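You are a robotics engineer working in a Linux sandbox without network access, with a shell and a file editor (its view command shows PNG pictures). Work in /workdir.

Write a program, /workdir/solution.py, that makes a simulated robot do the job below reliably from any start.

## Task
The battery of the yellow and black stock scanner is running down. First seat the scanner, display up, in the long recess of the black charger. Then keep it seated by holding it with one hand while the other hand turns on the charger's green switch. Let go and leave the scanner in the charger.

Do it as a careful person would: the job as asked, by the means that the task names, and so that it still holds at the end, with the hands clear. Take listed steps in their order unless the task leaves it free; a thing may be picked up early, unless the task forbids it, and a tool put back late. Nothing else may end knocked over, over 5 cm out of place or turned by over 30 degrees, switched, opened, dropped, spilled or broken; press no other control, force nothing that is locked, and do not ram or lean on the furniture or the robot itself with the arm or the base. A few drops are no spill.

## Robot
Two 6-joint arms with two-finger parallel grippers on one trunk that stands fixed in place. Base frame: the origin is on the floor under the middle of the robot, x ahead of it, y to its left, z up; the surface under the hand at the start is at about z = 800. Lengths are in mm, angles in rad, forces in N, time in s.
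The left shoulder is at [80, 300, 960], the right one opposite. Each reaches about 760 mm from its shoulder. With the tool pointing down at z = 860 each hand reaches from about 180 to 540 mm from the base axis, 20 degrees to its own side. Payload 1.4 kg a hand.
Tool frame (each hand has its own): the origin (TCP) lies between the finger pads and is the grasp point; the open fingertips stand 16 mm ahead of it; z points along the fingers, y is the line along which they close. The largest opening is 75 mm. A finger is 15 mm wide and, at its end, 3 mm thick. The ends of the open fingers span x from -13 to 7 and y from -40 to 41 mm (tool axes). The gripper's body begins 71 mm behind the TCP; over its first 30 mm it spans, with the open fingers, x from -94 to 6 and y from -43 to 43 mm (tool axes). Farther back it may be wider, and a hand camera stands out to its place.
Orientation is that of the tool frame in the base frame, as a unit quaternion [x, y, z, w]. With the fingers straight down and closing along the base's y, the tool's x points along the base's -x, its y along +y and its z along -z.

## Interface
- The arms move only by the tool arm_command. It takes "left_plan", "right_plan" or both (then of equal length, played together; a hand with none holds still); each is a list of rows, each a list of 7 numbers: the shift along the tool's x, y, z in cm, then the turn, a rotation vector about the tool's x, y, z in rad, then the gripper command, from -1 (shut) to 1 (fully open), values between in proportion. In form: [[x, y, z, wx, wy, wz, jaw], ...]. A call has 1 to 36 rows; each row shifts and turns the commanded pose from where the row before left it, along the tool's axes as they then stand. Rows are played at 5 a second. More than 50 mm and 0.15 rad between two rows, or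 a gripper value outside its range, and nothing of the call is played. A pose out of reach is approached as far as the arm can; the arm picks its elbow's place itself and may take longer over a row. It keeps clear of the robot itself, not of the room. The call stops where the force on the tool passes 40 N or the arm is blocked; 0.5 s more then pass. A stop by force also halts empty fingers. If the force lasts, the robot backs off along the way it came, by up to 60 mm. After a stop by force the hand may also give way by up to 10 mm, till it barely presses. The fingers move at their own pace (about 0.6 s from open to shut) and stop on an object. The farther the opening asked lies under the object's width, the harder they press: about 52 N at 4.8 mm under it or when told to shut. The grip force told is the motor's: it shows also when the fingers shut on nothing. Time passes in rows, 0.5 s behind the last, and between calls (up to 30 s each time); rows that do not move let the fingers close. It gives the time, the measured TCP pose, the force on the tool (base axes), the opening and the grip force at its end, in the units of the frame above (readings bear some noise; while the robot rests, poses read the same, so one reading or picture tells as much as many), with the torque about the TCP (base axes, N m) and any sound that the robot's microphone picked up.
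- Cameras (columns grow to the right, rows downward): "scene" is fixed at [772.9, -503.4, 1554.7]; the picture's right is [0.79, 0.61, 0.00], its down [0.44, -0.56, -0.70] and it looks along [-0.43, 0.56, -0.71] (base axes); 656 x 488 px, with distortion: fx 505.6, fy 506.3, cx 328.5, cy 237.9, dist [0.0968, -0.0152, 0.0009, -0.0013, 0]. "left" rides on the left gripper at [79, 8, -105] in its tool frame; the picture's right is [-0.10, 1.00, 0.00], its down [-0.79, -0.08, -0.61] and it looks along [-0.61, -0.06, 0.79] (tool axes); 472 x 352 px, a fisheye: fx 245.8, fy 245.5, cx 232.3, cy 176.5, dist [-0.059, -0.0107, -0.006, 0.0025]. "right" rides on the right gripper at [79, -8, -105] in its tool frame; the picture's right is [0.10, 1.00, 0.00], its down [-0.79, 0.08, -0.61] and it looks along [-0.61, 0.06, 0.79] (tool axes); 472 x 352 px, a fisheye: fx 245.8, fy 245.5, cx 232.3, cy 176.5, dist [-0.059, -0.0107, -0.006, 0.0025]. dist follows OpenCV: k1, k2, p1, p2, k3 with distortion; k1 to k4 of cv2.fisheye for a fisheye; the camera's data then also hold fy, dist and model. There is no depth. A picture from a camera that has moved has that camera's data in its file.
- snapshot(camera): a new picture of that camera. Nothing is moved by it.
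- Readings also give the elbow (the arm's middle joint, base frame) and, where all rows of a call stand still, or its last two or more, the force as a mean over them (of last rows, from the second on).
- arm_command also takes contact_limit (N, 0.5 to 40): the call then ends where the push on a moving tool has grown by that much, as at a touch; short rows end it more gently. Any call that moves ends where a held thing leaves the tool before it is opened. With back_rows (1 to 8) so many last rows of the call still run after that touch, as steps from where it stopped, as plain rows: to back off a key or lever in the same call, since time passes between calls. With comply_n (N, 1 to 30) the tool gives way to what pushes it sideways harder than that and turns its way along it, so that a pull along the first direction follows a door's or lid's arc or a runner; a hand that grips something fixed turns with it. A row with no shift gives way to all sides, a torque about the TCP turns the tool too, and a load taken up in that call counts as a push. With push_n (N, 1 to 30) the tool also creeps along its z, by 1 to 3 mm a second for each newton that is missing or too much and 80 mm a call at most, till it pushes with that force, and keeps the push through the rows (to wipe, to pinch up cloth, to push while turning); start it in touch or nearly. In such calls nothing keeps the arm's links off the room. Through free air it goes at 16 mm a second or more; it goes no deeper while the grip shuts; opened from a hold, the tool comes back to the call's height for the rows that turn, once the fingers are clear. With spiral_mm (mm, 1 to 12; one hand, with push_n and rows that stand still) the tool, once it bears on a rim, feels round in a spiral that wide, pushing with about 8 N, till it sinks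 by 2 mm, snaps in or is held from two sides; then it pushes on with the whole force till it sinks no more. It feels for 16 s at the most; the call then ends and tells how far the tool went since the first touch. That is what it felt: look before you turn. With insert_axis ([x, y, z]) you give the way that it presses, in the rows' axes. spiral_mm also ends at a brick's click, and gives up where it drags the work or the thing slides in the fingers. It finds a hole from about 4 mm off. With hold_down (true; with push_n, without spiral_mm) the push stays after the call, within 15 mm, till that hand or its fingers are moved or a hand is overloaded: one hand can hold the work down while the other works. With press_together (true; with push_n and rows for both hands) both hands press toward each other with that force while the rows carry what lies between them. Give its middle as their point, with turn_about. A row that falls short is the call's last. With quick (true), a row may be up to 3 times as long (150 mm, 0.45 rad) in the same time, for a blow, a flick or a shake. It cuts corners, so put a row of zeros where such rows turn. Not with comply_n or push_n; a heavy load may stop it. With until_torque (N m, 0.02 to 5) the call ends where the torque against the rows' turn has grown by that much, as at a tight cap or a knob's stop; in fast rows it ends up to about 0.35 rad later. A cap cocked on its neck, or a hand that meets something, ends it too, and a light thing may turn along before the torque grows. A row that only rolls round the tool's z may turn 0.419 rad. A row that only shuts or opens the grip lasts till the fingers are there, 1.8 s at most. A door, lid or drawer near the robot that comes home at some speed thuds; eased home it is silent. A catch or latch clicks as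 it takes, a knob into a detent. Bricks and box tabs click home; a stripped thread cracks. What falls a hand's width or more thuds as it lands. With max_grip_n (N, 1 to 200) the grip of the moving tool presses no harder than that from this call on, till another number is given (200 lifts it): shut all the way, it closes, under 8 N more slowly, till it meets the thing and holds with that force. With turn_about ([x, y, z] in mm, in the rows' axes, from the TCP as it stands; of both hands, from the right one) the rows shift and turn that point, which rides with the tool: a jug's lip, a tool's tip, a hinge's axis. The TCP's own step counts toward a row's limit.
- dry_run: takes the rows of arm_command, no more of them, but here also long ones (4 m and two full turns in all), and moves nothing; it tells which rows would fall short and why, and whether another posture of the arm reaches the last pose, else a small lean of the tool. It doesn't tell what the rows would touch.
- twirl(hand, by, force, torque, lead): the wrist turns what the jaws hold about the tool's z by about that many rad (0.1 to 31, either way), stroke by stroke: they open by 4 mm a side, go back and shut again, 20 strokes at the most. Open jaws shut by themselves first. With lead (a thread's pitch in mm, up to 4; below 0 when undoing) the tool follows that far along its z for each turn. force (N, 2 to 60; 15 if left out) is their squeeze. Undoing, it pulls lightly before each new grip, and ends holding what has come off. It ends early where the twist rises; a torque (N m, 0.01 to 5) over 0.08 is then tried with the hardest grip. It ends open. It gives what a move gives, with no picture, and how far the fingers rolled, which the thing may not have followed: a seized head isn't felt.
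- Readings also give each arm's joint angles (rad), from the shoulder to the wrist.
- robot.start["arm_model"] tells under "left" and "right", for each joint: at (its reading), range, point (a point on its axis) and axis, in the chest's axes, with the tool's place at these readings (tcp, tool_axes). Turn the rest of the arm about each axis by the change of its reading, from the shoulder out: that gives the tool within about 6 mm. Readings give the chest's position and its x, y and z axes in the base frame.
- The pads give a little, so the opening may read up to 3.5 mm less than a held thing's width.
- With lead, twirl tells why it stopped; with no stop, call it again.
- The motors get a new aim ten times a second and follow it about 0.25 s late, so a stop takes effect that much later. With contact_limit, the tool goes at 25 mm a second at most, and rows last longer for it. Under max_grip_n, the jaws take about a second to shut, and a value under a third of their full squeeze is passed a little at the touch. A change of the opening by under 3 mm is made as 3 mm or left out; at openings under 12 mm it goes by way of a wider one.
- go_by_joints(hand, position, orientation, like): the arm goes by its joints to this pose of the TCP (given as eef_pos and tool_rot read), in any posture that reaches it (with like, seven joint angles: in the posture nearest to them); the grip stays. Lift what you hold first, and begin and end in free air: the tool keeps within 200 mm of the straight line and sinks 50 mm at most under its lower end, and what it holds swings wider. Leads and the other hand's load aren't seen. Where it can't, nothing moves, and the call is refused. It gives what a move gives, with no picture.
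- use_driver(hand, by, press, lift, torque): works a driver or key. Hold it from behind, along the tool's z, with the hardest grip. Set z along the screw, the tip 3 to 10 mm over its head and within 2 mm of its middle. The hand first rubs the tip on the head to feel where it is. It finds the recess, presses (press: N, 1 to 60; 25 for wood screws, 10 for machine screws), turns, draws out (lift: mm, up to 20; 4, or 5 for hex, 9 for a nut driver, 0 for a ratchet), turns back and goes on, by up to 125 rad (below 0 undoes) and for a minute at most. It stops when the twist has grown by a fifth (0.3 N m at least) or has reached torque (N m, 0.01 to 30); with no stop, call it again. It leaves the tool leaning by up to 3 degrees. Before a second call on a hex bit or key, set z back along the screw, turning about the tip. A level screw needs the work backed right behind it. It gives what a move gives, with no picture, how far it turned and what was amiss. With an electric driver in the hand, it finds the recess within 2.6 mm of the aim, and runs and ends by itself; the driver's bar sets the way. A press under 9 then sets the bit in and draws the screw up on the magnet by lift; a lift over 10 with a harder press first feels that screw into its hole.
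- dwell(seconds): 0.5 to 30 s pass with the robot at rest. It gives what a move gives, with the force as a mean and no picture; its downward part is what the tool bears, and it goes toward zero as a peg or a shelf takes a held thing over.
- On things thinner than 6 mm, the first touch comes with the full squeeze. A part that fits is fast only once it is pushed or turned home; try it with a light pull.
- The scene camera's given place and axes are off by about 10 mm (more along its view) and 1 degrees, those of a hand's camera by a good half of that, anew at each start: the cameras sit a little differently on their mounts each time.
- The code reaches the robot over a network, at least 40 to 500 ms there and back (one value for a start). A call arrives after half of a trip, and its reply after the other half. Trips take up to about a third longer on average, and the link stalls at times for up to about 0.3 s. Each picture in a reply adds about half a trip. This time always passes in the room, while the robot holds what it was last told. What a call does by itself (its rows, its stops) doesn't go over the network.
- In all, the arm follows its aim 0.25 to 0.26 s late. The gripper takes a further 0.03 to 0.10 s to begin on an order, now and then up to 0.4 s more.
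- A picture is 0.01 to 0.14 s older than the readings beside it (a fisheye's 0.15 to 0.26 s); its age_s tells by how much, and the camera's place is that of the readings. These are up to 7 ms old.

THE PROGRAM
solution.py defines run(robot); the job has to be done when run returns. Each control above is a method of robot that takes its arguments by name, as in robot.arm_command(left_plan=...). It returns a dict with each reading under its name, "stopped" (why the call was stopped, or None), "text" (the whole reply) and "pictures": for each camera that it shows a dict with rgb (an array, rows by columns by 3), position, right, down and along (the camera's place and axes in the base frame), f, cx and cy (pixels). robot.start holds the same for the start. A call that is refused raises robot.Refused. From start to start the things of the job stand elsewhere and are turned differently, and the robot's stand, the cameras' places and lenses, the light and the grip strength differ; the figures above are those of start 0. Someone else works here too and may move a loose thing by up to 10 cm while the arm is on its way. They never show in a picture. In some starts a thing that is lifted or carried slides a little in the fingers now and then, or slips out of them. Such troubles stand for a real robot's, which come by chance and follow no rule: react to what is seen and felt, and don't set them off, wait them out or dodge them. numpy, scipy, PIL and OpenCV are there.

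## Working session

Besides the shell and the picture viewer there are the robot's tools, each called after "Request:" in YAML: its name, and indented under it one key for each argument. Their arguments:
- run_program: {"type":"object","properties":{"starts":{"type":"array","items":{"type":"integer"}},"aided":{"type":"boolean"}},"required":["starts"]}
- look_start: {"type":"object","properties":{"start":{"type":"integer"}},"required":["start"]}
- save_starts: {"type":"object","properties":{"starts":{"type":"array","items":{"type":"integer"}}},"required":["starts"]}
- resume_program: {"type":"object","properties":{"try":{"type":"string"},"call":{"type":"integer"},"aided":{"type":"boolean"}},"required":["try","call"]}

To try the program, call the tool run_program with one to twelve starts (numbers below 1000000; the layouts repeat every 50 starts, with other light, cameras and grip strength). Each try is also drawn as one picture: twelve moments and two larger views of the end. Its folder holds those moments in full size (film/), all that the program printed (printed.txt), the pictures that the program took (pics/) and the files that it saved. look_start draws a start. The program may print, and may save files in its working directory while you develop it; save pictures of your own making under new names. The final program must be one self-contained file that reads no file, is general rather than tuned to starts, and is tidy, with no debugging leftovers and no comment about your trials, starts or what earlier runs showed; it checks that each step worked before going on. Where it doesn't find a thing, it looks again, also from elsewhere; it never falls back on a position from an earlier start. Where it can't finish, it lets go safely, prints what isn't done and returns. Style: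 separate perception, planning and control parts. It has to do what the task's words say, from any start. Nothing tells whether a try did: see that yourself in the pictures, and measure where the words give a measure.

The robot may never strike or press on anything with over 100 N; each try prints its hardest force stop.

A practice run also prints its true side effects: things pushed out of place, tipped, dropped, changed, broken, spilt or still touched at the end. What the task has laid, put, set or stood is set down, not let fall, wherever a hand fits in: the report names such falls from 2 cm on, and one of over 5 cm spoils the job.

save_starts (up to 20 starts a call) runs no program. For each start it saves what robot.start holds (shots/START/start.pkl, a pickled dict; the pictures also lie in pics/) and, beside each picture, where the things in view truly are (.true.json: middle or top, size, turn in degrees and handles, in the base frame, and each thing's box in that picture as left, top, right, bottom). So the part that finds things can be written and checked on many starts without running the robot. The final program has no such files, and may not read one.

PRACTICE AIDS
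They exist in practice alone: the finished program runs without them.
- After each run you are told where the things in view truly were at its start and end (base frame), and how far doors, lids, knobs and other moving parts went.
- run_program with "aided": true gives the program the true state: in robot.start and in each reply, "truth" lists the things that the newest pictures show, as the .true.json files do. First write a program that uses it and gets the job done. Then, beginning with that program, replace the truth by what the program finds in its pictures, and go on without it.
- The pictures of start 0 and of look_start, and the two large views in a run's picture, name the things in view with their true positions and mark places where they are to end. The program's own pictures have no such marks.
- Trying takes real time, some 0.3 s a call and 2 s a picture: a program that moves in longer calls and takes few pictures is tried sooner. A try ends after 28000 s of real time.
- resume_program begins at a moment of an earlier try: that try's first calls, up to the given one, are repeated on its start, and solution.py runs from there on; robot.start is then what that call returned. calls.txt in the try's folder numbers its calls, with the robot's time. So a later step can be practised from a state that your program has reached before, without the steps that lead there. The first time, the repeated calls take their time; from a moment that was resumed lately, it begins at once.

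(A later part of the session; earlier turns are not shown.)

```bash
cd /workdir/dev; cat src/d_planning.py; cat src/a_geometry.py
```

```text
# ======================================================================================
# Planning
# ======================================================================================

class Linkage:
    """The joints of one arm, from the robot's own model of it."""

    JOINTS = [0, 1, 3, 4, 5, 6]
    ELBOW = 2
    SPARE = np.array([0.1, 0.1, 0.42, 0.1, 0.1, 0.1])  # a nearly straight elbow is hard to steer

    def __init__(self, start, name):
        model = start['arm_model'][name]
        chest = pose(np.array(start['chest axes']).T, start['chest position'])
        self.zero, limits, points, axes = (np.array(model[key])[self.JOINTS]
                                           for key in ('at', 'range', 'point', 'axis'))
        self.low, self.high = limits.T
        self.points, self.axes = apply(chest, points), unit(axes @ chest[:3, :3].T)
        self.tool = chest @ pose(Rotation.from_matrix(np.array(model['tool_axes']).T).as_matrix(), model['tcp'])

    def forward(self, joints):
        """The tool's pose, and for each joint a point on its axis and that axis."""
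        T, points, axes = np.eye(4), [], []
        for point, axis, angle in zip(self.points, self.axes, joints - self.zero):
            points.append(apply(T, point))
            axes.append(T[:3, :3] @ axis)
            rotation = spin(axis * angle)
            T = T @ pose(rotation, point - rotation @ point)
        return T @ self.tool, np.array(points), np.array(axes)

    def torques(self, joints, load):
        """What the joints must give, in N mm, for the hand to push with this load."""
        T, points, axes = self.forward(joints)
        return np.cross(axes, apply(T, load.point) - points) @ load.force

    def solve(self, goal, joints=None, spare=1):
        """The joint angles, near `joints` if given, that put the tool at `goal`; None if out of reach.

        They keep a `spare` share of the usual distance from their limits.
        """
        if joints is None:
            swing = bearing(goal[:3, 3] - self.points[0]) - bearing(self.tool[:3, 3] - self.points[0])
            roll = (bearing(goal[:3, 1]) - bearing(self.tool[:3, 1]) - swing + 180) % 360 - 180
            joints = self.zero + np.radians([swing, 0, 0, 0, 0, roll]) * self.axes[:, 2]
        for _ in range(25):
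            T, points, axes = self.forward(joints)
            error = gap(goal, T) * (1, 1, 1, 200, 200, 200)
            if norm(error) < 0.5:
                room = np.minimum(joints - self.low, self.high - joints)
                return joints if np.all(room > spare * self.SPARE) else None
            J = np.hstack([np.cross(axes, T[:3, 3] - points), 200 * axes])
            step = np.linalg.solve(J @ J.T + 4 * np.eye(6), J @ error)
            joints = joints + step / max(1, 2 * np.abs(step).max())
        return None

    def links(self, joints):
        """The arm from the elbow to the wrist and, last, the upper arm, as rods: (end, end, radius)."""
        T, points, _ = self.forward(joints)
        wrist = apply(T, (-43.4, 0, -166.7))
        return [(wrist, wrist + 70 * unit(points[4] - wrist), 40), (points[3], wrist, 38),
                (points[2], points[3], 50), (points[1], points[2], 40)]


class Obstacles:
    """Bodies to keep clear of."""

    def __init__(self, bodies):
        solids = [(body.T, part) for body in bodies for part in body.parts if not part.facing]
        normals = np.array([BALL @ T[:3, :3].T for T, _ in solids])
        bounds = np.array([part.bounds + n @ T[:3, 3] for (T, part), n in zip(solids, normals)])
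        self.normals, self.bounds = normals.astype(np.float32), bounds.astype(np.float32)[..., None]

    def clearance(self, points, radii=0):
        """The least distance from balls at these points to the bodies; below 0 inside them."""
        return ((self.normals @ points.T.astype(np.float32) - self.bounds).max(1) - radii).min()


class Planner:
    """Finds ways among the bodies for a hand with its fingers at one opening, and for what it holds."""

    def __init__(self, hand, bodies, opening, held=None, spare=1):
        self.hand, self.spare = hand, spare
        self.obstacles = Obstacles([*bodies, Body(SURROUNDINGS, np.eye(4))])
        skin = [part.skin for part in hand_parts(hand.side, opening)]
        if held is not None:
            skin += [apply(held, part.skin) for part in SCANNER.parts[:2]]
        self.skin = np.vstack(skin)

    def check(self, T, near=None):
        """The joint angles and the clearance with the hand at T."""
        joints = self.hand.linkage.solve(self.hand.reading_at(T), near, self.spare)
        if joints is None:
            return None, -np.inf
        rods = self.hand.linkage.links(joints)[:-1]
        points = np.vstack([apply(T, self.skin)] + [np.linspace(a, b, 8) for a, b, _ in rods])
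        radii = np.concatenate([np.zeros(len(self.skin))] + [np.full(8, radius) for *_, radius in rods])
        return joints, self.obstacles.clearance(points, radii)

    def clearances(self, poses):
        joints = None
        for T in poses:
            joints, clearance = self.check(T, joints)
            yield clearance

    def route(self, start, goal, level=False, margin=15, tries=80):
        """The poses to pass, in straight lines, from start to goal; None if no way is found.

        The margin may shrink toward ends that are themselves tight. A level route keeps its height.
        """
        ends = [(T, min(self.check(T)[1], margin) - 2) for T in (start, goal)]
        if ends[1][1] < -2:
            return None
        for stops in itertools.islice(self._detours(start, goal, level), tries):
            poses = [T for a, b in zip([start] + stops, stops) for T in line(a, b, 20, 8)]
            if all(clearance > min(margin, *(tight + 0.15 * apart(T, end)[0] for end, tight in ends))
                   for T, clearance in zip(poses, self.clearances(poses))):
                return stops
        return None

    @staticmethod
    def _detours(start, goal, level):
        """The straight way, then ways round one stop that lies farther and farther off it."""
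        yield [goal]
        random = np.random.default_rng(0)
        for count in itertools.count():
            size = min(40 + 3 * count, 200)
            step = gap(goal, start) * random.uniform(0, 1, 2).repeat(3)
            aside = random.uniform((-1, -1, 0, 0, 0, -0.012), (1, 1, 0 if level else 1.2, 0, 0, 0.012)) * size
            yield [nudge(nudge(start, step), aside), goal]


def raised(T, height):
    return shift(z=height) @ T


def backed(T, height):
    """A tool's pose raised, and drawn back by half as much as its fingers lean."""
    return shift(*(-0.5 * height * T[:2, 2]), height) @ T


# A grip is the tool's pose in the scanner's frame. The places are on the bench; none for the charger.
Move = namedtuple('Move', 'grip width opening way_there places')
HOVER, CARRY, OVER_RIM = 65, 26, 9


def seat_of(charger):
    return charger @ shift(z=RECESS_FLOOR)


def berths_of(charger):
    """The seat and, within shorter reach, poses on the rim with only the nose over the recess."""
    return [seat_of(charger)] + [charger @ shift(-short, 0, RIM) for short in (50, 70, 85)]


def over(T):
    """A pose of the scanner brought to the height at which it passes over the rim."""
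    return raised(T, BENCH + RIM + OVER_RIM - T[2, 3])


def gate_of(charger):
    """Where the scanner waits before the charger."""
    return over(charger @ shift(-212))


def is_seated(things):
    step = gap(inv(seat_of(things['charger'].T)) @ things['scanner'].T, np.eye(4))
    return np.all(np.abs(step) < (8, 8, 3.5, *np.radians((4, 2.3, 7))))


def is_over_charger(things):
    return apart(things['scanner'].T, seat_of(things['charger'].T))[0] < 100


def elbow_bend(hand, things, berth, grip):
    """The least bend of the elbow as the hand lays the scanner there; 0 if it cannot."""
    planner = Planner(hand, [things['charger']], round(HANDLE_WIDTH), spare=0.8)
    checks = [planner.check(T @ grip) for T in (berth, over(berth))]
    if all(clearance > 0 for _, clearance in checks):
        return min(joints[Linkage.ELBOW] for joints, _ in checks)
    return 0


def berthing_grips(hand, things, berth, tilts):
    """The grips on the handle with which the hand can lay the scanner there, the easiest first."""
    rated = []
    for x, tilt in itertools.product((-45, -54, -62), tilts):
        grip = shift(x, 0, 21) @ pointing(0, tilt)
        bend = elbow_bend(hand, things, berth, grip)
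        if bend > 0.55:
            rated.append((tilt - 0.5 * x + 100 * max(0.8 - bend, 0), grip))
    return [grip for _, grip in sorted(rated, key=lambda pair: pair[0])][:6]


def turning_grips(lean):
    """Grips from above, with the scanner's width there, for moving it to a better place."""
    sides = [shift(z=0.2 * lean) @ turn('x', angle) for angle in {lean, -lean}]
    for places, width in (((-34, -48, -62), HANDLE_WIDTH), ((48,), HEAD_WIDTH)):
        for tilt, heading, x, side in itertools.product((0, 18, -18, 35, -35), (0, 180), places, sides):
            yield shift(x, 0, 22) @ side @ pointing(heading, tilt), width


def fitting_opening(hand, things, grip, width, margin):
    """The widest opening with which the hand can come down to this grip; or None."""
    T = things['scanner'].T @ grip
    for opening in ((64, 54, 47) if width == HANDLE_WIDTH else (75,)):
        others = Planner(hand, [body for name, body in things.items() if name != 'scanner'], opening)
        whole = Planner(hand, list(things.values()), opening)
        descent = line(backed(T, HOVER), T)
        if (all(clearance > 2.5 for clearance in whole.clearances(descent[::-1]))
                and all(clearance > margin for clearance in others.clearances(raised(P, margin) for P in descent))):
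            return opening
    return None


def staging_places(hand, things, grips):
    """Places on the bench from which the scanner can be taken straight to the charger."""
    for x, y, heading in sorted(itertools.product((-225, -260, -290), (0, 50, 100, -50), (0, -25, -50, 25)),
                                key=lambda place: abs(place[0] + 225) + abs(place[1]) + 2 * abs(place[2])):
        T = things['charger'].T @ shift(x, y) @ turn('z', heading)
        if fitting_opening(hand, {**things, 'scanner': Body(SCANNER.parts, T)}, grips[0], HANDLE_WIDTH, 20):
            yield T


def plan_move(hand, other_arm, things):
    """How to take the scanner to the charger or, failing that, to a place from where that can be done."""
    scanner, charger = things['scanner'].T, things['charger'].T
    fixed = [body for name, body in things.items() if name != 'scanner'] + other_arm
    grips = next(filter(None, (berthing_grips(hand, things, berth, (25, 32, 38, 44, 48, 51, 53))
                               for berth in berths_of(charger))), None)
    if not grips:
        raise Trouble('the recess is out of reach')

    def moves(grip, width, places, margin):
        opening = fitting_opening(hand, things, grip, width, margin)
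        start = scanner @ grip
        way = opening and Planner(hand, fixed + [things['scanner']], opening).route(hand.pose, backed(start, HOVER))
        carrier = Planner(hand, fixed, round(width), inv(grip))
        for k, end in enumerate([raised(place, CARRY) for place in places] or [gate_of(charger)]):
            if way and ((not places and is_over_charger(things))
                        or carrier.route(raised(start, CARRY), end @ grip, level=True, tries=40)):
                yield Move(grip, width, opening, way, places[k:])

    def all_moves():
        if is_over_charger(things):  # up there the hand may lie flatter, and so it reaches farther
            for grip in berthing_grips(hand, things, seat_of(charger), range(32, 66, 3)):
                yield from moves(grip, HANDLE_WIDTH, [], 3)
        for grip in grips:
            yield from moves(grip, HANDLE_WIDTH, [], 10)
        places = list(itertools.islice(staging_places(hand, things, grips), 12))
        for lean, margin in ((0, 10), (0, 4), (7, 4), (13, 4)):
            for grip, width in turning_grips(lean):
                reachable = [place for place in places if hand.reaches(backed(place @ grip, HOVER))]
                if reachable:
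                    yield from moves(grip, width, reachable, margin)

    move = next(all_moves(), None)
    if move is None:
        raise Trouble('the hand finds no way to the scanner')
    return move


"""Seat the stock scanner in its charger, hold it there, and switch the charger on.

The left hand lays the scanner in the recess and keeps hold of it; the right hand watches with its
camera and then pushes the green lever over. Shape models are fitted to the pictures, which tells
where the things are and also where the soft arms truly stand.

Lengths are in mm. A pose is a 4 x 4 matrix, in the base frame unless said otherwise. A step is a
shift and a rotation vector (six numbers, base axes).
"""
import itertools
from collections import namedtuple
from functools import cached_property, lru_cache

import cv2
import numpy as np
from numpy.linalg import inv, norm
from scipy.linalg import block_diag
from scipy.ndimage import map_coordinates
from scipy.optimize import linprog
from scipy.spatial import ConvexHull
from scipy.spatial.transform import Rotation


class Trouble(Exception):
    """A step of the job could not be done."""


# ======================================================================================
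# Geometry
# ======================================================================================

def pose(rotation, position):
    T = np.eye(4)
    T[:3, :3], T[:3, 3] = rotation, position
    return T


def spin(vector):
    return cv2.Rodrigues(np.array(vector, float))[0]


def shift(x=0, y=0, z=0):
    return pose(np.eye(3), (x, y, z))


def turn(axis, degrees):
    return pose(spin(np.eye(3)['xyz'.index(axis)] * np.radians(degrees)), (0, 0, 0))


def pointing(heading, tilt=0):
    """A tool that points down, with its fingers swung by `tilt` degrees toward `heading`."""
    return turn('z', heading) @ turn('y', 180 - tilt)


def apply(T, points):
    return np.asarray(points, float) @ T[:3, :3].T + T[:3, 3]


def nudge(T, step):
    return pose(spin(step[3:]) @ T[:3, :3], T[:3, 3] + step[:3])


def gap(goal, start):
    """The step that nudges `start` into `goal`."""
    rotation = Rotation.from_matrix(goal[:3, :3] @ start[:3, :3].T)
    return np.concatenate([goal[:3, 3] - start[:3, 3], rotation.as_rotvec()])


def apart(a, b):
    """How far two poses lie apart, in mm and in degrees."""
    step = gap(a, b)
    return norm(step[:3]), np.degrees(norm(step[3:]))


def line(start, goal, mm=15, degrees=5):
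    """Evenly spaced poses from just after `start` up to `goal`."""
    far, turned = apart(goal, start)
    count = int(np.ceil(max(far / mm, turned / degrees, 1)))
    step = gap(goal, start) / count
    return [nudge(start, step * k) for k in range(1, count + 1)]


def unit(vectors):
    return vectors / np.maximum(norm(vectors, axis=-1, keepdims=True), 1e-9)


def bearing(vector):
    """The direction of a vector seen from above, in degrees."""
    return np.degrees(np.arctan2(vector[1], vector[0]))


# ======================================================================================
# Shapes
# ======================================================================================

BENCH = 800
OCTANT = unit(np.array([v for v in itertools.product(range(4), repeat=3) if sum(v) == 3], float))
SIGNS = np.array(list(itertools.product((-1, 1), repeat=3)))
BALL = unit(np.array([v for v in itertools.product((-1, 0, 1), repeat=3) if any(v)], float))


def box(x, y, z, radius=0):
    """The corner points of a box, given its ranges and the rounding of its edges."""
    low, high = np.sort([x, y, z]).T
    corners = np.where(SIGNS > 0, high - radius, low + radius).astype(float)
    return np.unique(np.vstack(corners[:, None] + radius * OCTANT * SIGNS[:, None]), axis=0)


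def disc(x, y, z, radius):
    angles = np.arange(16) * np.pi / 8
    return np.array([(x + radius * np.cos(a), y + radius * np.sin(a), h) for h in z for a in angles])


def grid(x, y, z):
    return np.stack(np.meshgrid(x, y, z, indexing='ij'), -1).reshape(-1, 3).astype(float)


class Part:
    """A convex solid, or a flat wall with the direction that it faces.

    Its tone names the colour channel in which it stands out from what lies around it. Dark things
    do not stand out before a shady part.
    """

    def __init__(self, corners, tone=None, facing=None, shady=False):
        self.corners, self.tone, self.facing, self.shady = np.asarray(corners, float), tone, facing, shady

    @cached_property
    def planes(self):
        return np.unique(ConvexHull(self.corners).equations.round(4), axis=0)

    @cached_property
    def bounds(self):
        """How far it reaches in each direction of BALL."""
        return (self.corners @ BALL.T).max(0)

    @cached_property
    def skin(self):
        """Points spread over the surface."""
        mix = np.array([m for m in itertools.product(range(9), repeat=3) if sum(m) == 8]) / 8
        points = np.vstack([self.corners, *(mix @ self.corners[ConvexHull(self.corners).simplices])])
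        _, first = np.unique((points / 11).round(), axis=0, return_index=True)
        return points[first]


# A shape has parts, and spots by which it is first picked out: (colour, weight, points).
Shape = namedtuple('Shape', 'parts spots')

# The scanner's origin is under its middle; x runs from the handle to the yellow head.
HANDLE_WIDTH, HEAD_WIDTH = 34.5, 59.5
SOLE = np.vstack([grid(np.linspace(-77, 14, 24), (-12, 12), (0,)), grid(np.linspace(14, 75, 16), (-23, 0, 23), (0,))])
SCANNER = Shape(
    [Part(box((7.8, 82), (-29.7, 29.7), (0, 35.8), 8.9), 'yellow'),
     Part(box((-82.4, 7), (-17.3, 17.3), (0, 28.8), 7), 'dark'),
     Part(box((37.6, 67), (-27.7, 27.7), (35.8, 38)), 'dark'),
     Part(disc(-14.7, 0, (33.5, 33.7), 13.1), 'light'),
     Part(disc(-14.7, 0, (33.7, 40), 8.8), 'red')],
    [('yellow', 4, grid((18, 30, 74), (-18, 0, 18), (35,))),
     ('dark', 1, grid((43, 62), (-21, 21), (37,))),
     ('dark', 3, grid((-72, -60, -48, -36), (-6, 6), (20,))),
     ('red', 2, grid((-15,), (0,), (39,)))])

# The charger's origin is on the bench under the middle of the recess; x runs away from the lever.
RECESS_FLOOR, RIM = 25, 36
LEVER_PIVOT, LEVER_THROW = (-53, -55, 25), 28


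def lever(degrees, pivot=LEVER_PIVOT):
    return apply(shift(*pivot) @ turn('y', degrees), box((-4.5, 4.5), (-7.5, 7.5), (0, 30.6), 4.4))


def charger_parts(lever_degrees):
    parts = [Part(box((-112.3, 116.2), (-69.3, 69.3), (0, 25), 5.6), 'dark'),
             Part(box((-93, 93), (-39, 39), (24, RECESS_FLOOR)), shady=True)]
    if lever_degrees is not None:
        parts.append(Part(lever(lever_degrees), 'green'))
    z = (RECESS_FLOOR, RIM)
    for s in (-1, 1):
        parts += [Part(box((-93, 93), (33 * s, 39 * s), z)), Part(box((87 * s, 93 * s), (-39, 39), z))]
        for x, y, out in ((93, 39, s), (87, 33, -s)):
            parts += [Part(box((-x, x), (y * s, y * s), z), 'wall', (0, out, 0)),
                      Part(box((x * s, x * s), (-y, y), z), 'wall', (out, 0, 0))]
    return parts


CHARGER = Shape(
    charger_parts(-LEVER_THROW),
    [('dark', 4, grid((-100, -35, 35, 104), (-57, 0, 57), (24,))),
     ('light', 2, grid((-138, 142), (-45, 45), (12,))),
     ('light', 2, grid((-100, 0, 100), (-95, 95), (12,))),
     ('green', 2, grid((-62,), (-55,), (42,)))])

# The tall thickness gauge is only in the way. Its origin is under its rod; x runs to its column.
GAUGE = Shape(
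    [Part(box((-60, 100), (-60, 60), (0, 31), 5), 'dark'),
     Part(box((60, 99), (-18, 18), (25, 169), 4), 'dark'),
     Part(box((10, 60), (-18, 18), (133, 167), 3), 'dark'),
     Part(box((8, 39), (-39, 39), (172, 234), 6), 'dark'),
     Part(lever(-LEVER_THROW, (60, -40, 30)), 'red'),
     Part(box((-46, 26), (-36, 36), (31, 50))),
     Part(box((-12, 12), (-12, 12), (50, 200))),
     Part(box((-14, 14), (0, 82), (101, 129)))],
    [('dark', 3, grid((-50, 0, 45, 90), (-51, 51), (24,))),
     ('dark', 1, grid((80,), (0,), (70, 110, 150))),
     ('dark', 1.5, grid((23,), (-25, 25), (190, 220))),
     ('light', 1.5, grid((-85,), (-45, 0, 45), (10,))),
     ('light', 1.5, grid((-30, 20, 70), (-88, 88), (10,))),
     ('red', 1.5, grid((51,), (-40,), (47,)))])

SHAPES = {'scanner': SCANNER, 'charger': CHARGER, 'gauge': GAUGE}

# The bench, the robot's chest and pole, and the room left to other things on either side of the work.
SURROUNDINGS = [Part(box((150, 1000), (-900, 900), (700, BENCH))),
                Part(box((-150, 140), (-500, 500), (700, 850))),
                Part(box((-40, 40), (-40, 40), (850, 1600))),
                Part(box((200, 900), (-900, -235), (BENCH, 845))),
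                Part(box((200, 900), (460, 900), (BENCH, 920)))]


@lru_cache(maxsize=None)
def hand_parts(side, opening):
    """The gripper in the tool frame; side is 1 for left, -1 for right. The last two parts bear the camera."""
    tip, neck = grid((7, -4.8), (0, 2.9), (16,)), grid((7, -23.6), (0, 6.9), (-8.7,))
    root = np.vstack([grid((7, -65.8), (4, 23.3), (-62.5,)), grid((7, -65.8), (4, 23.3), (-49,))])
    solids = []
    for s in (-1, 1):
        for corners, tone in ((np.vstack([tip, neck]), 'dark'), (np.vstack([neck, root]), 'dark'),
                              (box((-94, -60), (0, 23.3), (-68, -60)), None)):
            solids.append(((corners + (0, opening / 2, 0)) * (1, s, 1), tone))
    solids += [(box((-20, 7.8), (opening / 2 - 35, opening / 2 + 23.3), (-67.4, -62.8)), 'dark'),
               (box((-8, -0.6), (-37.3, 43.5), (-77.4, -69.4)), 'dark'),
               (box((-94, -3), (-44, 44), (-100, -69)), None),
               (disc(-43.4, 0, (-200, -100), 32), None),
               (box((-20, 75), (-6, 14), (-135, -108)), None),
               (apply(shift(86, 8, -114) @ turn('y', -38), 12.5 * SIGNS), None)]
    return [Part(corners * (1, side, 1), tone) for corners, tone in solids]
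```

```bash
cd /workdir/dev; cat src/b_perception.py src/c_sight.py; cat lg.sh build.py ed.py; ls
```

```text
# ======================================================================================
# Perception
# ======================================================================================

def doubt(across, up, tilt, yaw):
    """The square root of the covariance of a pose's step, from deviations in mm and degrees."""
    return np.diag(np.concatenate([(across, across, up), np.radians((tilt, tilt, yaw))]) + 1e-6)


KNOWN, LYING, LOOSE = doubt(0, 0, 0, 0), doubt(6, 0, 0, 4), doubt(6, 6, 4, 4)
WORK_AREA = (180, 800), (-300, 520)
TONES = ('dark', 'light', 'wall', 'yellow', 'red', 'green')
Outline = namedtuple('Outline', 'pixels normals tones owners motion')
Match = namedtuple('Match', 'count share spread')  # outline points that met an edge; the doubt left


class Body:
    """Parts at an estimated pose, with the doubt in that pose."""

    def __init__(self, parts, T, spread=KNOWN):
        self.parts, self.T, self.spread = parts, T, spread

    def copy(self):
        return Body(self.parts, self.T, self.spread)


class View:
    """A picture, and the estimated pose of its camera with the doubt in that pose."""

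    def __init__(self, picture, T, spread, blockers=()):
        """`blockers` are the corner points of convex things that hide what is behind them."""
        self.lens, self.T, self.spread = picture, T, spread
        rgb = cv2.GaussianBlur(picture['rgb'].astype(np.float32), (0, 0), 0.7)
        self.free = self._unblocked(rgb.shape[:2], blockers)
        plain = rgb[self.free & (np.ptp(rgb, axis=2) < 0.3 * rgb.max(2)) & (rgb.mean(2) > 90)]
        self.rgb = rgb * 160 / np.median(plain, axis=0) if len(plain) else rgb
        r, g, b = np.moveaxis(self.rgb, 2, 0)
        grey = (r + g) / 2
        self.tones = np.stack([-grey, grey, -3 * grey, grey - b, r - (g + b) / 2, g - (r + b) / 2])

    def _unblocked(self, size, blockers):
        rows, columns = np.indices(size)
        free = np.zeros(size, np.uint8)
        free[3:-3, 3:-3] = 1
        if self.lens['model'] == 'fisheye':
            free[np.hypot(columns - self.lens['cx'], rows - self.lens['cy']) > 0.92 * self.lens['f']] = 0
        for corners in blockers:
            ahead = unit(apply(inv(self.T), corners))[:, 2] > (0.1 if self.lens['model'] == 'fisheye' else 0.5)
            if ahead.sum() > 2:
                hull = cv2.convexHull(self.project(corners[ahead]).round().astype(np.int32))
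                cv2.fillConvexPoly(free, hull, 0)
        return cv2.erode(free, np.ones((5, 5), np.uint8)) > 0

    def project(self, points):
        x, y, z = ((points - self.T[:3, 3]) @ self.T[:3, :3]).T
        lens, k = self.lens, self.lens['dist']
        if lens['model'] == 'fisheye':
            r = np.maximum(np.hypot(x, y), 1e-9)
            angle = np.minimum(np.arctan2(r, z), 1.4)
            scale = angle * np.polyval([k[3], k[2], k[1], k[0], 1], angle ** 2) / r
            u, v = x * scale, y * scale
        else:
            x, y = x / np.maximum(z, 1), y / np.maximum(z, 1)
            r2 = x * x + y * y
            scale = np.polyval([k[4], k[1], k[0], 1], np.minimum(r2, 1.5))
            u = x * scale + 2 * k[2] * x * y + k[3] * (r2 + 2 * x * x)
            v = y * scale + 2 * k[3] * x * y + k[2] * (r2 + 2 * y * y)
        return np.stack([lens['f'] * u + lens['cx'], lens['fy'] * v + lens['cy']], 1)

    def cells(self, pixels):
        """Row and column indices of pixels; those off the picture fall on its border."""
        columns, rows = np.moveaxis(pixels.round().clip(0, np.array(self.free.shape[::-1]) - 1), -1, 0)
        return rows.astype(int), columns.astype(int)

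    @cached_property
    def colours(self):
        """For each colour, how well each pixel has it: from -1 to 1, and 0 where the view is blocked."""
        r, g, b = np.moveaxis(self.rgb, 2, 0)
        grey = (r + g + b) / 3
        maps = {'light': (grey - 110) / 25,
                'dark': (120 - cv2.erode(grey, np.ones((3, 3), np.uint8))) / 25,
                'yellow': np.minimum(5 * (g - b) / np.maximum(r - b, 1) - 2.7, (np.minimum(r, g) - b - 25) / 12),
                'red': (r - np.maximum(g, b) - 22) / 12,
                'green': (g - np.maximum(r, b) - 22) / 12}
        return {name: (np.clip(m, -1, 1) * self.free).astype(np.float32) for name, m in maps.items()}

    def colour_share(self, colour, points):
        return self.colours[colour][self.cells(self.project(points))].mean()


def candidates(view, shape, height, count=4, cell=5, rim=32):
    """The upright poses over the bench at which the shape's spots best have their colours."""
    xs, ys = (np.arange(low - rim * cell, high + rim * cell, cell) for low, high in WORK_AREA)
    ground = grid(xs, ys, [height])
    maps, spots = {}, []
    for colour, weight, points in shape.spots:
        for x, y, z in points:
            if (colour, z) not in maps:
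                flat = view.colours[colour][view.cells(view.project(ground + (0, 0, z)))].reshape(len(xs), -1)
                if colour in ('red', 'green'):
                    flat = cv2.dilate(flat, np.ones((3, 3), np.uint8))
                maps[colour, z] = cv2.blur(flat, (3, 3))
            spots.append((maps[colour, z] * np.float32(weight / len(points)), (x, y)))
    scores = np.zeros((48, len(xs) - 2 * rim, len(ys) - 2 * rim), np.float32)
    rotations = [turn('z', 7.5 * k) for k in range(48)]
    for score, rotation in zip(scores, rotations):
        for flat, place in spots:
            i, j = (rotation[:2, :2] @ place / cell).round().astype(int) + rim
            score += flat[i:i + score.shape[0], j:j + score.shape[1]]
    for _ in range(count):
        k, i, j = np.unravel_index(scores.argmax(), scores.shape)
        if scores[k, i, j] < 0.25 * sum(weight for _, weight, _ in shape.spots):
            return
        T, (colour, _, points) = shift(xs[i + rim], ys[j + rim], height) @ rotations[k], shape.spots[0]
        if view.colour_share(colour, apply(T, points)) > 0:
            yield T
        scores[np.arange(k - 2, k + 3) % 48, max(i - 8, 0):i + 9, max(j - 8, 0):j + 9] = 0


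def silhouette(part, eye, spacing):
    """Points on a part's outline as seen from `eye`, the outline's direction and the way out of it."""
    corners, middle = part.corners, part.corners.mean(0)
    rays = unit(corners - eye)
    along = unit(rays.mean(0))
    if (rays @ along).min() < 0.05 or (part.facing and unit(eye - middle) @ part.facing < 0.15):
        return np.zeros((3, 0, 3))
    across = np.linalg.svd(along[None])[2][1:]
    flat = (1000 * rays @ across.T / (rays @ along)[:, None]).astype(np.float32)
    first = cv2.convexHull(flat, returnPoints=False)[:, 0]
    second = np.roll(first, -1)
    arcs = np.concatenate([[0], np.cumsum(norm(rays[second] - rays[first], axis=1))])
    at = np.interp(np.arange(spacing / 2, arcs[-1], spacing), arcs, np.arange(len(arcs)))
    edge, share = at.astype(int), at[:, None] % 1
    sides = corners[second[edge]] - corners[first[edge]]
    points = corners[first[edge]] + share * sides
    out = np.cross(sides, points - eye)
    return np.array([points, unit(sides), unit(out * np.sum(out * (points - middle), 1, keepdims=True))])


def hidden(points, eye, part):
    """Which points the part hides from the eye."""
    rays = eye - points
    depth = points @ part.planes[:, :3].T + part.planes[:, 3] + 0.3
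    slope = rays @ part.planes[:, :3].T
    cut = -depth / np.where(np.abs(slope) < 1e-9, 1e-9, slope)
    return np.where(slope < 0, 1, cut).min(1).clip(None, 1) > np.where(slope < 0, cut, 0).max(1).clip(0)


def outline(view, bodies):
    """The visible edges of the bodies, and how they move in the picture with each body and the camera."""
    pieces = []
    for owner, body in enumerate(bodies):
        eye = apply(inv(body.T), view.T[:3, 3])
        for part in body.parts:
            if part.tone:
                points, sides, out = silhouette(part, eye, 4 / view.lens['f']) @ body.T[:3, :3].T
                labels = np.tile((TONES.index(part.tone), owner), (len(points), 1))
                pieces.append(np.hstack([points + body.T[:3, 3], sides, out, labels]))
    table = np.vstack(pieces)
    table = table[view.free[view.cells(view.project(table[:, :3]))]]
    for owner, body in enumerate(bodies):
        eye = apply(inv(body.T), view.T[:3, 3])
        for part in body.parts:
            points = apply(inv(body.T), table[:, :3])
            lost = np.zeros(len(points), bool) if part.facing else hidden(points, eye, part)
            if part.shady:
                dark_other = (table[:, 9] == TONES.index('dark')) & (table[:, 10] != owner)
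                lost |= dark_other & hidden(points, 3 * points - 2 * eye, part)
            table = table[~lost]
    points, sides, out, (tones, owners) = table[:, :3], table[:, 3:6], table[:, 6:9], table[:, 9:].T.astype(int)
    pixels = view.project(points)
    slope = np.stack([view.project(points + 0.1 * axis) - pixels for axis in np.eye(3)], 2) / 0.1
    normals = unit(np.einsum('nij,nj->ni', slope, sides))[:, ::-1] * (1, -1)
    normals *= np.sign(np.einsum('ni,nij,nj->n', normals, slope, out))[:, None]
    shares = [owners == k for k in range(len(bodies))] + [-np.ones(len(points))]
    motion = [share[:, None, None] * np.dstack([slope, np.cross((points - item.T[:3, 3])[:, None], slope)])
              for share, item in zip(shares, [*bodies, view])]
    return Outline(pixels, normals, tones, owners, np.dstack(motion))


def edge_offsets(view, edges, reach):
    """How far each edge lies off its place along its normal, and how clearly it shows, from 0 to 1."""
    steps = np.arange(-reach - 1, reach + 1.01, 0.5)
    places = edges.pixels[:, None] + steps[:, None] * edges.normals[:, None]
    tones = np.broadcast_to(edges.tones[:, None], places.shape[:2])
    sideways = edges.normals[:, None, ::-1] * (1, -1)
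    profile = np.mean([map_coordinates(view.tones, [tones, *(places + k * sideways).T[::-1].swapaxes(1, 2)],
                                       order=1, mode='nearest') for k in (-1, 0, 1)], 0)
    fall = profile[:, :-2] - profile[:, 2:]
    before, here, after, steps = fall[:, :-2], fall[:, 1:-1], fall[:, 2:], steps[2:-2]
    merit = ((here >= before) & (here > after)) * np.sqrt(here.clip(0)) * np.exp(-0.5 * (steps / reach) ** 2)
    best = np.arange(len(merit)), merit.argmax(1)
    fine = (before - after)[best] / np.minimum((before - 2 * here + after)[best], -1e-6)
    return steps[best[1]] + 0.25 * fine.clip(-1, 1), (merit[best] > 0) * ((here[best] - 3) / 10).clip(0, 1)


def rough_step(view, edges, spread, draws=1500):
    """Of random steps drawn within the doubt, the one that best lays the outline on the picture."""
    random = np.random.default_rng(0)
    mean, covariance = np.zeros(len(spread)), np.eye(len(spread))
    thin = 1 + len(edges.pixels) // 400
    pixels, normals, tones, _, motion = (field[::thin] for field in edges)
    for blur in (6, 4, 3, 2, 1.5):
        slopes = np.gradient([cv2.GaussianBlur(tone, (0, 0), blur) * blur for tone in view.tones], axis=(2, 1))
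        trials = random.multivariate_normal(mean, covariance, draws)
        rows, columns = view.cells(pixels + np.tensordot(trials @ spread.T, motion, (1, 2)))
        fall = -sum(slope[tones, rows, columns] * normal for slope, normal in zip(slopes, normals.T))
        merit = thin * np.sum(np.tanh(fall / 25) * view.free[rows, columns], 1) - np.sum(trials ** 2, 1)
        elite = trials[np.argsort(-merit)[:50]]
        mean, covariance = elite.mean(0), 1.5 * np.cov(elite.T)
    return elite[:5].mean(0)


def fit(view, bodies):
    """Move the bodies and the camera, within their doubt, till the outlines lie on the picture's edges.

    Returns a Match for each body.
    """
    items = [*bodies, view]
    priors, spread = [item.T for item in items], block_diag(*(item.spread for item in items))
    edges = outline(view, bodies)
    if len(edges.pixels) < 12:
        return [Match(0, 0.0, body.spread) for body in bodies]

    def place(z):
        for item, prior, step in zip(items, priors, (spread @ z).reshape(-1, 6)):
            item.T = nudge(prior, step)

    def refine(z, reaches):
        for reach in reaches:
            place(z)
            edges = outline(view, bodies)
            offsets, clarity = edge_offsets(view, edges, reach)
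            weights = 2 * clarity / (1 + (4 * offsets / reach) ** 2) ** 2
            J = np.einsum('ni,nij->nj', edges.normals, edges.motion) @ spread
            information = J.T * weights @ J + np.eye(len(z))
            z = z + np.linalg.solve(information, J.T * weights @ offsets - z)
        met = (clarity > 0.3) & (np.abs(offsets) < 1)
        return met.sum() - z @ z, z, met, edges.owners, spread @ inv(information) @ spread.T

    results = [refine(np.zeros(len(spread)), (14, 10, 7, 5, 4, 3, 2, 2)),
               refine(rough_step(view, edges, spread), (7, 5, 4, 3, 2, 2))]
    _, z, met, owners, covariance = max(results, key=lambda result: result[0])
    place(z)
    return [Match(met[owners == k].sum(), met[owners == k].sum() / max(np.sum(owners == k), 1),
                  np.linalg.cholesky(covariance[6 * k:6 * k + 6, 6 * k:6 * k + 6] + 1e-12 * np.eye(6)))
            for k in range(len(bodies))]


def camera_pose(picture):
    axes = np.array([picture['right'], picture['down'], picture['along']]).T
    return pose(Rotation.from_matrix(axes).as_matrix(), picture['position'])


def true_mount(picture, tool, side, opening):
    """A hand camera's pose in the tool frame, found from how it sees its own fingers."""
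    given = inv(tool) @ camera_pose(picture)
    view = View(picture, given, doubt(5, 5, 0.5, 0.5))
    match, = fit(view, [Body(hand_parts(side, opening)[:-2], np.eye(4))])
    return view.T if match.count > 80 else given


def lever_angle(view, charger):
    """The lean of the green lever in degrees, from -LEVER_THROW (off) to LEVER_THROW (on); or None."""
    angles = np.arange(-32, 33, 4)
    core = grid((-2, 2), (-4, 0, 4), (12, 17, 22, 27))
    shares = np.array([view.colour_share('green', apply(charger @ shift(*LEVER_PIVOT) @ turn('y', a), core))
                       for a in angles])
    return angles[shares > shares.max() - 0.1].mean() if shares.max() > max(0.3, shares.min() + 0.5) else None


def resting(name, T, things):
    """A guess at a thing let down at this pose: flat on the bench or, for the scanner, on the charger."""
    flat = shift(*T[:2, 3], BENCH) @ turn('z', bearing(T[:3, 0]))
    if name == 'scanner':
        charger = things['charger']
        under = apply(inv(charger.T) @ flat, SOLE)[:, :2]
        ground = np.max([np.all((under > part.corners.min(0)[:2]) & (under < part.corners.max(0)[:2]), 1)
                         * part.corners[:, 2].max() for part in charger.parts], 0)
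        if ground.any():
            rise, roll, height = linprog((15, 0, 1), -SOLE - (0, 0, 1), -ground, bounds=(None, None)).x
            lean = pose(spin(np.arctan((roll, -rise, 0))), (0, 0, height))
            return Body(SCANNER.parts, flat @ lean, LOOSE)
    return Body(SHAPES[name].parts, flat, LYING)


def between_pads(tool, held):
    """A guess at the gripped scanner: in the middle between the pads, but free to slide and pivot along them."""
    side = held[:3, 1] * np.sign(held[1, 1])
    centred = shift(y=-held[1, 3]) @ held
    T = tool @ nudge(centred, np.concatenate([np.zeros(3), np.cross(side, (0, 1, 0))]))
    spread = np.kron(np.eye(2), tool[:3, :3]) @ np.diag([6, 0.8, 6, *np.radians((0.8, 4, 0.8))])
    return Body(SCANNER.parts, T, spread)


class Sight:
    """Takes the pictures and keeps what they have shown."""

    def __init__(self, robot, hands):
        self.robot, self.hands = robot, hands
        self.things = {}

    def view(self, camera, masked=()):
        picture = self.robot.snapshot(camera=camera)['pictures'][camera]
        blockers = [apply(body.T, part.corners) for name, hand in self.hands.items() if name != camera
                    for body in hand.bodies() for part in body.parts]
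        blockers += [apply(body.T, part.skin) for body in masked for part in body.parts]
        if camera not in self.hands:
            return View(picture, camera_pose(picture), doubt(15, 15, 0.8, 0.8), blockers)
        hand = self.hands[camera]
        blockers += [apply(hand.pose, part.corners) for part in hand.parts[:-2]]
        return View(picture, hand.pose @ hand.mount, hand.spread, blockers)

    def locate(self, camera, name, guesses=(), search=True, masked=()):
        """Look for a thing: near the guesses (bodies) first, then all over the bench.

        When it is found, all that the picture tells is kept: its pose and that of the hand that
        bears the camera. Returns the view, or None.
        """
        view = self.view(camera, masked)
        expected, found = view.T, []
        for body in itertools.chain(guesses, self._search(view, name) if search else ()):
            things = {other: thing.copy() for other, thing in self.things.items() if other != 'scanner'}
            things[name], view.T = body.copy(), expected
            matches = dict(zip(things, fit(view, list(things.values()))))
            count, share, things[name].spread = matches[name]
            anchor = matches.get('charger', matches[name])
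            anchored = anchor.share > 0.55 or anchor.count < 20
            if anchored and ((count >= 35 and share >= 0.6) or (body in guesses and count >= 28 and share >= 0.48)):
                found.append((share, things, view.T))
                if share >= 0.65:
                    break
        if not found:
            return None
        _, things, view.T = max(found, key=lambda finding: finding[0])
        self.things.update(things)
        if camera in self.hands:
            self.hands[camera].seen_at(view.T @ inv(self.hands[camera].mount))
        return view

    def _search(self, view, name):
        for height in (0, RECESS_FLOOR + 3, 14) if name == 'scanner' else (0,):
            for T in candidates(view, SHAPES[name], BENCH + height):
                body = resting(name, T, self.things)
                if abs(body.T[2, 3] - T[2, 3]) < 12:
                    yield body


#!/bin/bash
# lg.sh run start [from] [to]
f=$(ls -d /workdir/runs/$(printf %03d $1)_start$2)/log.txt
python3 - "$f" "${3:-0}" "${4:-9999}" "${5:-}" <<'P'
import sys,re
L=open(sys.argv[1]).read().split('\n');a,b=int(sys.argv[2]),int(sys.argv[3]);mode=sys.argv[4];n=0;out=[]
for l in L:
    m=re.match(r'\s+#(\d+)',l)
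    if m:n=int(m.group(1))
    if not a<=n<=b: continue
    l=l.replace('handerr','he').replace(', ',' ').replace('-0.0','0').replace('.0 ',' ').replace('.0]',']').replace('scanner [','[').strip()
    if ' rel ' in l: l=re.sub(r'\] \[[-\d. ]+\] ypr\[[-\d. ]+\] rel','] rel',l)
    l=re.sub(r' [\d.]+s$','',l)
    if l.startswith('err'):
        if mode!='l' and out: out[-1]+=' '+l
    elif l.startswith('>>'):
        if l[3:] not in('close_on','open_fingers','withdraw','work','attempt','seat_scanner','find_scanner'): out.append(l)
    elif mode=='l' and re.match(r'#\d+ t\d',l) and 'stopped' not in l and 'heard' not in l: pass
    else: out.append(l)
print('\n'.join(out))
P
import glob,sys
src=''.join(open(f).read() for f in sorted(glob.glob('/workdir/dev/src/*.py')))
open('/workdir/dev/main.py','w').write(src)
if len(sys.argv)>1:
    extra=open('/workdir/dev/harness.py').read() if sys.argv[1]=='debug' else ''
    open('/workdir/solution.py','w').write(src+extra)
import glob
def rep(a,b,n=1):
    hits=[f for f in glob.glob('/workdir/dev/src/*.py')+['/workdir/dev/harness.py'] if a in open(f).read()]
    assert len(hits)==1,(a,hits)
    s=open(hits[0]).read();assert s.count(a)==n,(a,s.count(a));open(hits[0],'w').write(s.replace(a,b))
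def span(a,z,b):
    hits=[f for f in glob.glob('/workdir/dev/src/*.py') if a in open(f).read()];assert len(hits)==1,(a,hits)
    s=open(hits[0]).read();i=s.index(a);j=s.index(z,i) if z else len(s);open(hits[0],'w').write(s[:i]+b+s[j:])
build.py
c1.py
c2.py
c3.py
c4.py
cal1.py
cal2.py
cal3.py
cal4.py
cal5.py
cases.py
cases_008_start34.pkl
cases_009_start2.pkl
cases_009_start7.pkl
cases_010_start2.pkl
common.py
ed.py
f1.py
f2.py
f3.py
f4.py
harness.py
kin.py
lg.sh
main.py
p1.py
p2.py
p3.py
p4.py
par.pkl
probe_base.py
q1.py
q2.py
q3.py
show.py
src
src_v1
src_v2
t1.py
track0.py
tri.py
vis.py
z1.py
```

```bash
cd /workdir/dev; ./lg.sh 011 0 50 100 | cut -c1-190; cat harness.py 2>/dev/null | head -120
```

```text
# ---------------------------------------------------------------- development harness
import pickle, time, traceback, builtins
_L=[]
def print(*a):
    m=' '.join(map(str,a));_L.append(m)
    if not m.startswith((' ','>>','PLAN')): builtins.print(m[:600] if not m.startswith('Traceback') else m[-900:])
def _f(v): v=np.array(v,float);return np.r_[v[:3],np.degrees(v[3:])].round(1).tolist()
def _p(T): return f'{T[:3,3].round(1).tolist()} ypr{Rotation.from_matrix(T[:3,:3]).as_euler("ZYX",degrees=True).round(1).tolist()}'
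class _Rec:
    def __init__(s,robot): s.robot=robot;s.start=robot.start;s.Refused=robot.Refused;s.log=[('start',{},robot.start)];s.truth={}
    def __getattr__(s,name):
        def call(**k):
            r=getattr(s.robot,name)(**k);s.log.append((name,k,r));n=len(s.log)-1
            for t in r.get('truth') or []: s.truth[t['name']]=t
            if name in('arm_command','dwell'):
                h='right' if 'right_plan' in k else 'left';pl=k.get(h+'_plan',[]);o={a:b for a,b in k.items() if 'plan' not in a}
                known={'stopped','text','t','pictures','truth','chest position','chest axes'}
                ex={a:b for a,b in r.items() if a not in known and not a.startswith(('left_','right_')) and 'allow' not in a}
                print(f'  #{n} t{r["t"]:.0f} {h} {len(pl)}r {o or ""} pos{r[h+"_eef_pos"]} F{r[h+"_ft_force"]} op{r[h+"_opening"]} g{r[h+"_grasp_force"]} q3 {r[h+"_joint angles"][3]}',r['stopped'] or '',ex or '')
            return r
        return call
def _draw(v,bodies,path):
    e=outline(v,bodies);rgb=v.lens['rgb'].copy();rgb[~v.free]=(rgb[~v.free]*0.75+[0,0,40]).astype(np.uint8);z=1.5
    im=cv2.warpAffine(rgb,np.array([[z,0,0],[0,z,0]]),(int(rgb.shape[1]*z),int(rgb.shape[0]*z)),flags=cv2.INTER_CUBIC)
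    if len(e.pixels):
        off,w=edge_offsets(v,e,2)
        for u,o,c in zip(e.pixels,off,w): cv2.circle(im,tuple((u*z).round().astype(int)),1,(0,255,255) if c>0.3 and abs(o)<1 else (255,0,255),-1)
    cv2.imwrite(path,im[:,:,::-1],[1,85])
def _install():
    g=globals();fit0=fit;last=[]
    def fit1(v,b):
        r=fit0(v,b);last.append((v,b,r));return r
    g['fit']=fit1;loc0=Sight.locate
    def loc(s,camera,name,*a,**k):
        last.clear();t=time.process_time();r=loc0(s,camera,name,*a,**k);n=len(s.robot.log)-1
        msg=f'  #{n} look {camera} {name} '+' '.join('['+' '.join(f'{c}/{f:.2f}' for c,f,_ in x[2])+']' for x in last)
        if r:
            T=s.things[name].T;msg+=' '+_p(T)
            if name!='charger' and 'charger' in s.things:
                C=s.things['charger'].T;msg+=' rel '+_p(inv(C)@T);tr=s.robot.truth
                if name=='scanner' and 'stock scanner' in tr and 'scanner cradle' in tr:
                    q=tr['stock scanner'];c=np.array(tr['scanner cradle']['top'])-[0,0,25]
                    msg+=f' ERR {(apply(inv(C)@T,(0,0,18))-(np.array(q["centre"])-c)).round(1).tolist()} tilt{q["tilt"]}'
            if camera in s.hands: msg+=f' handerr{_f(s.hands[camera]._swing(s.hands[camera].reading).T@s.hands[camera]._offset(s.hands[camera].reading))}'
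        else: msg+=' NOT FOUND'
        print(msg,f'{time.process_time()-t:.1f}s')
        if last: x=last[-1] if r else last[0];_draw(x[0],x[1],f'fit_{n:03d}_{camera}.jpg')
        return r
    Sight.locate=loc;pm0=plan_move
    def pm(*a,**k):
        t=time.process_time();m=pm0(*a,**k);print('PLAN grip',_p(m.grip@turn('y',180)),'open',m.opening,'place',m.places and _p(m.places[0]),f'{time.process_time()-t:.1f}s');return m
    g['plan_move']=pm;tr0=Trouble.__init__
    def tr(s,*a): print('TROUBLE',a);tr0(s,*a)
    Trouble.__init__=tr
    for n,f in list(vars(Job).items()):
        if callable(f) and not n.startswith('_') and n not in('planner','track','look_for_scanner','travel','carry','bearing_up','berth','tour') and not isinstance(f,staticmethod):
            def w(s,*a,_g=f,_n=n,**k): print('>>',_n);return _g(s,*a,**k)
            setattr(Job,n,w)
    go0=Hand.move
    def mv(s,stops,*a,**k):
        r=go0(s,stops,*a,**k);print('       err',_f(gap(s.pose,stops[-1])),f'{len(stops)} stops' if len(stops)>1 else '');return r
    Hand.move=mv
_install();_run=run
def run(robot):
    _L.clear();rec=_Rec(robot)
    try: _run(rec)
    except Exception: print(traceback.format_exc())
    finally: pickle.dump(rec.log,open('log.pkl','wb'));open('log.txt','w').write('\n'.join(_L)+'\n')ls: cannot access '/workdir/runs/009_start0': No such file or directory
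Traceback (most recent call last):
  File "<stdin>", line 2, in <module>
FileNotFoundError: [Errno 2] No such file or directory: '/log.txt'
```

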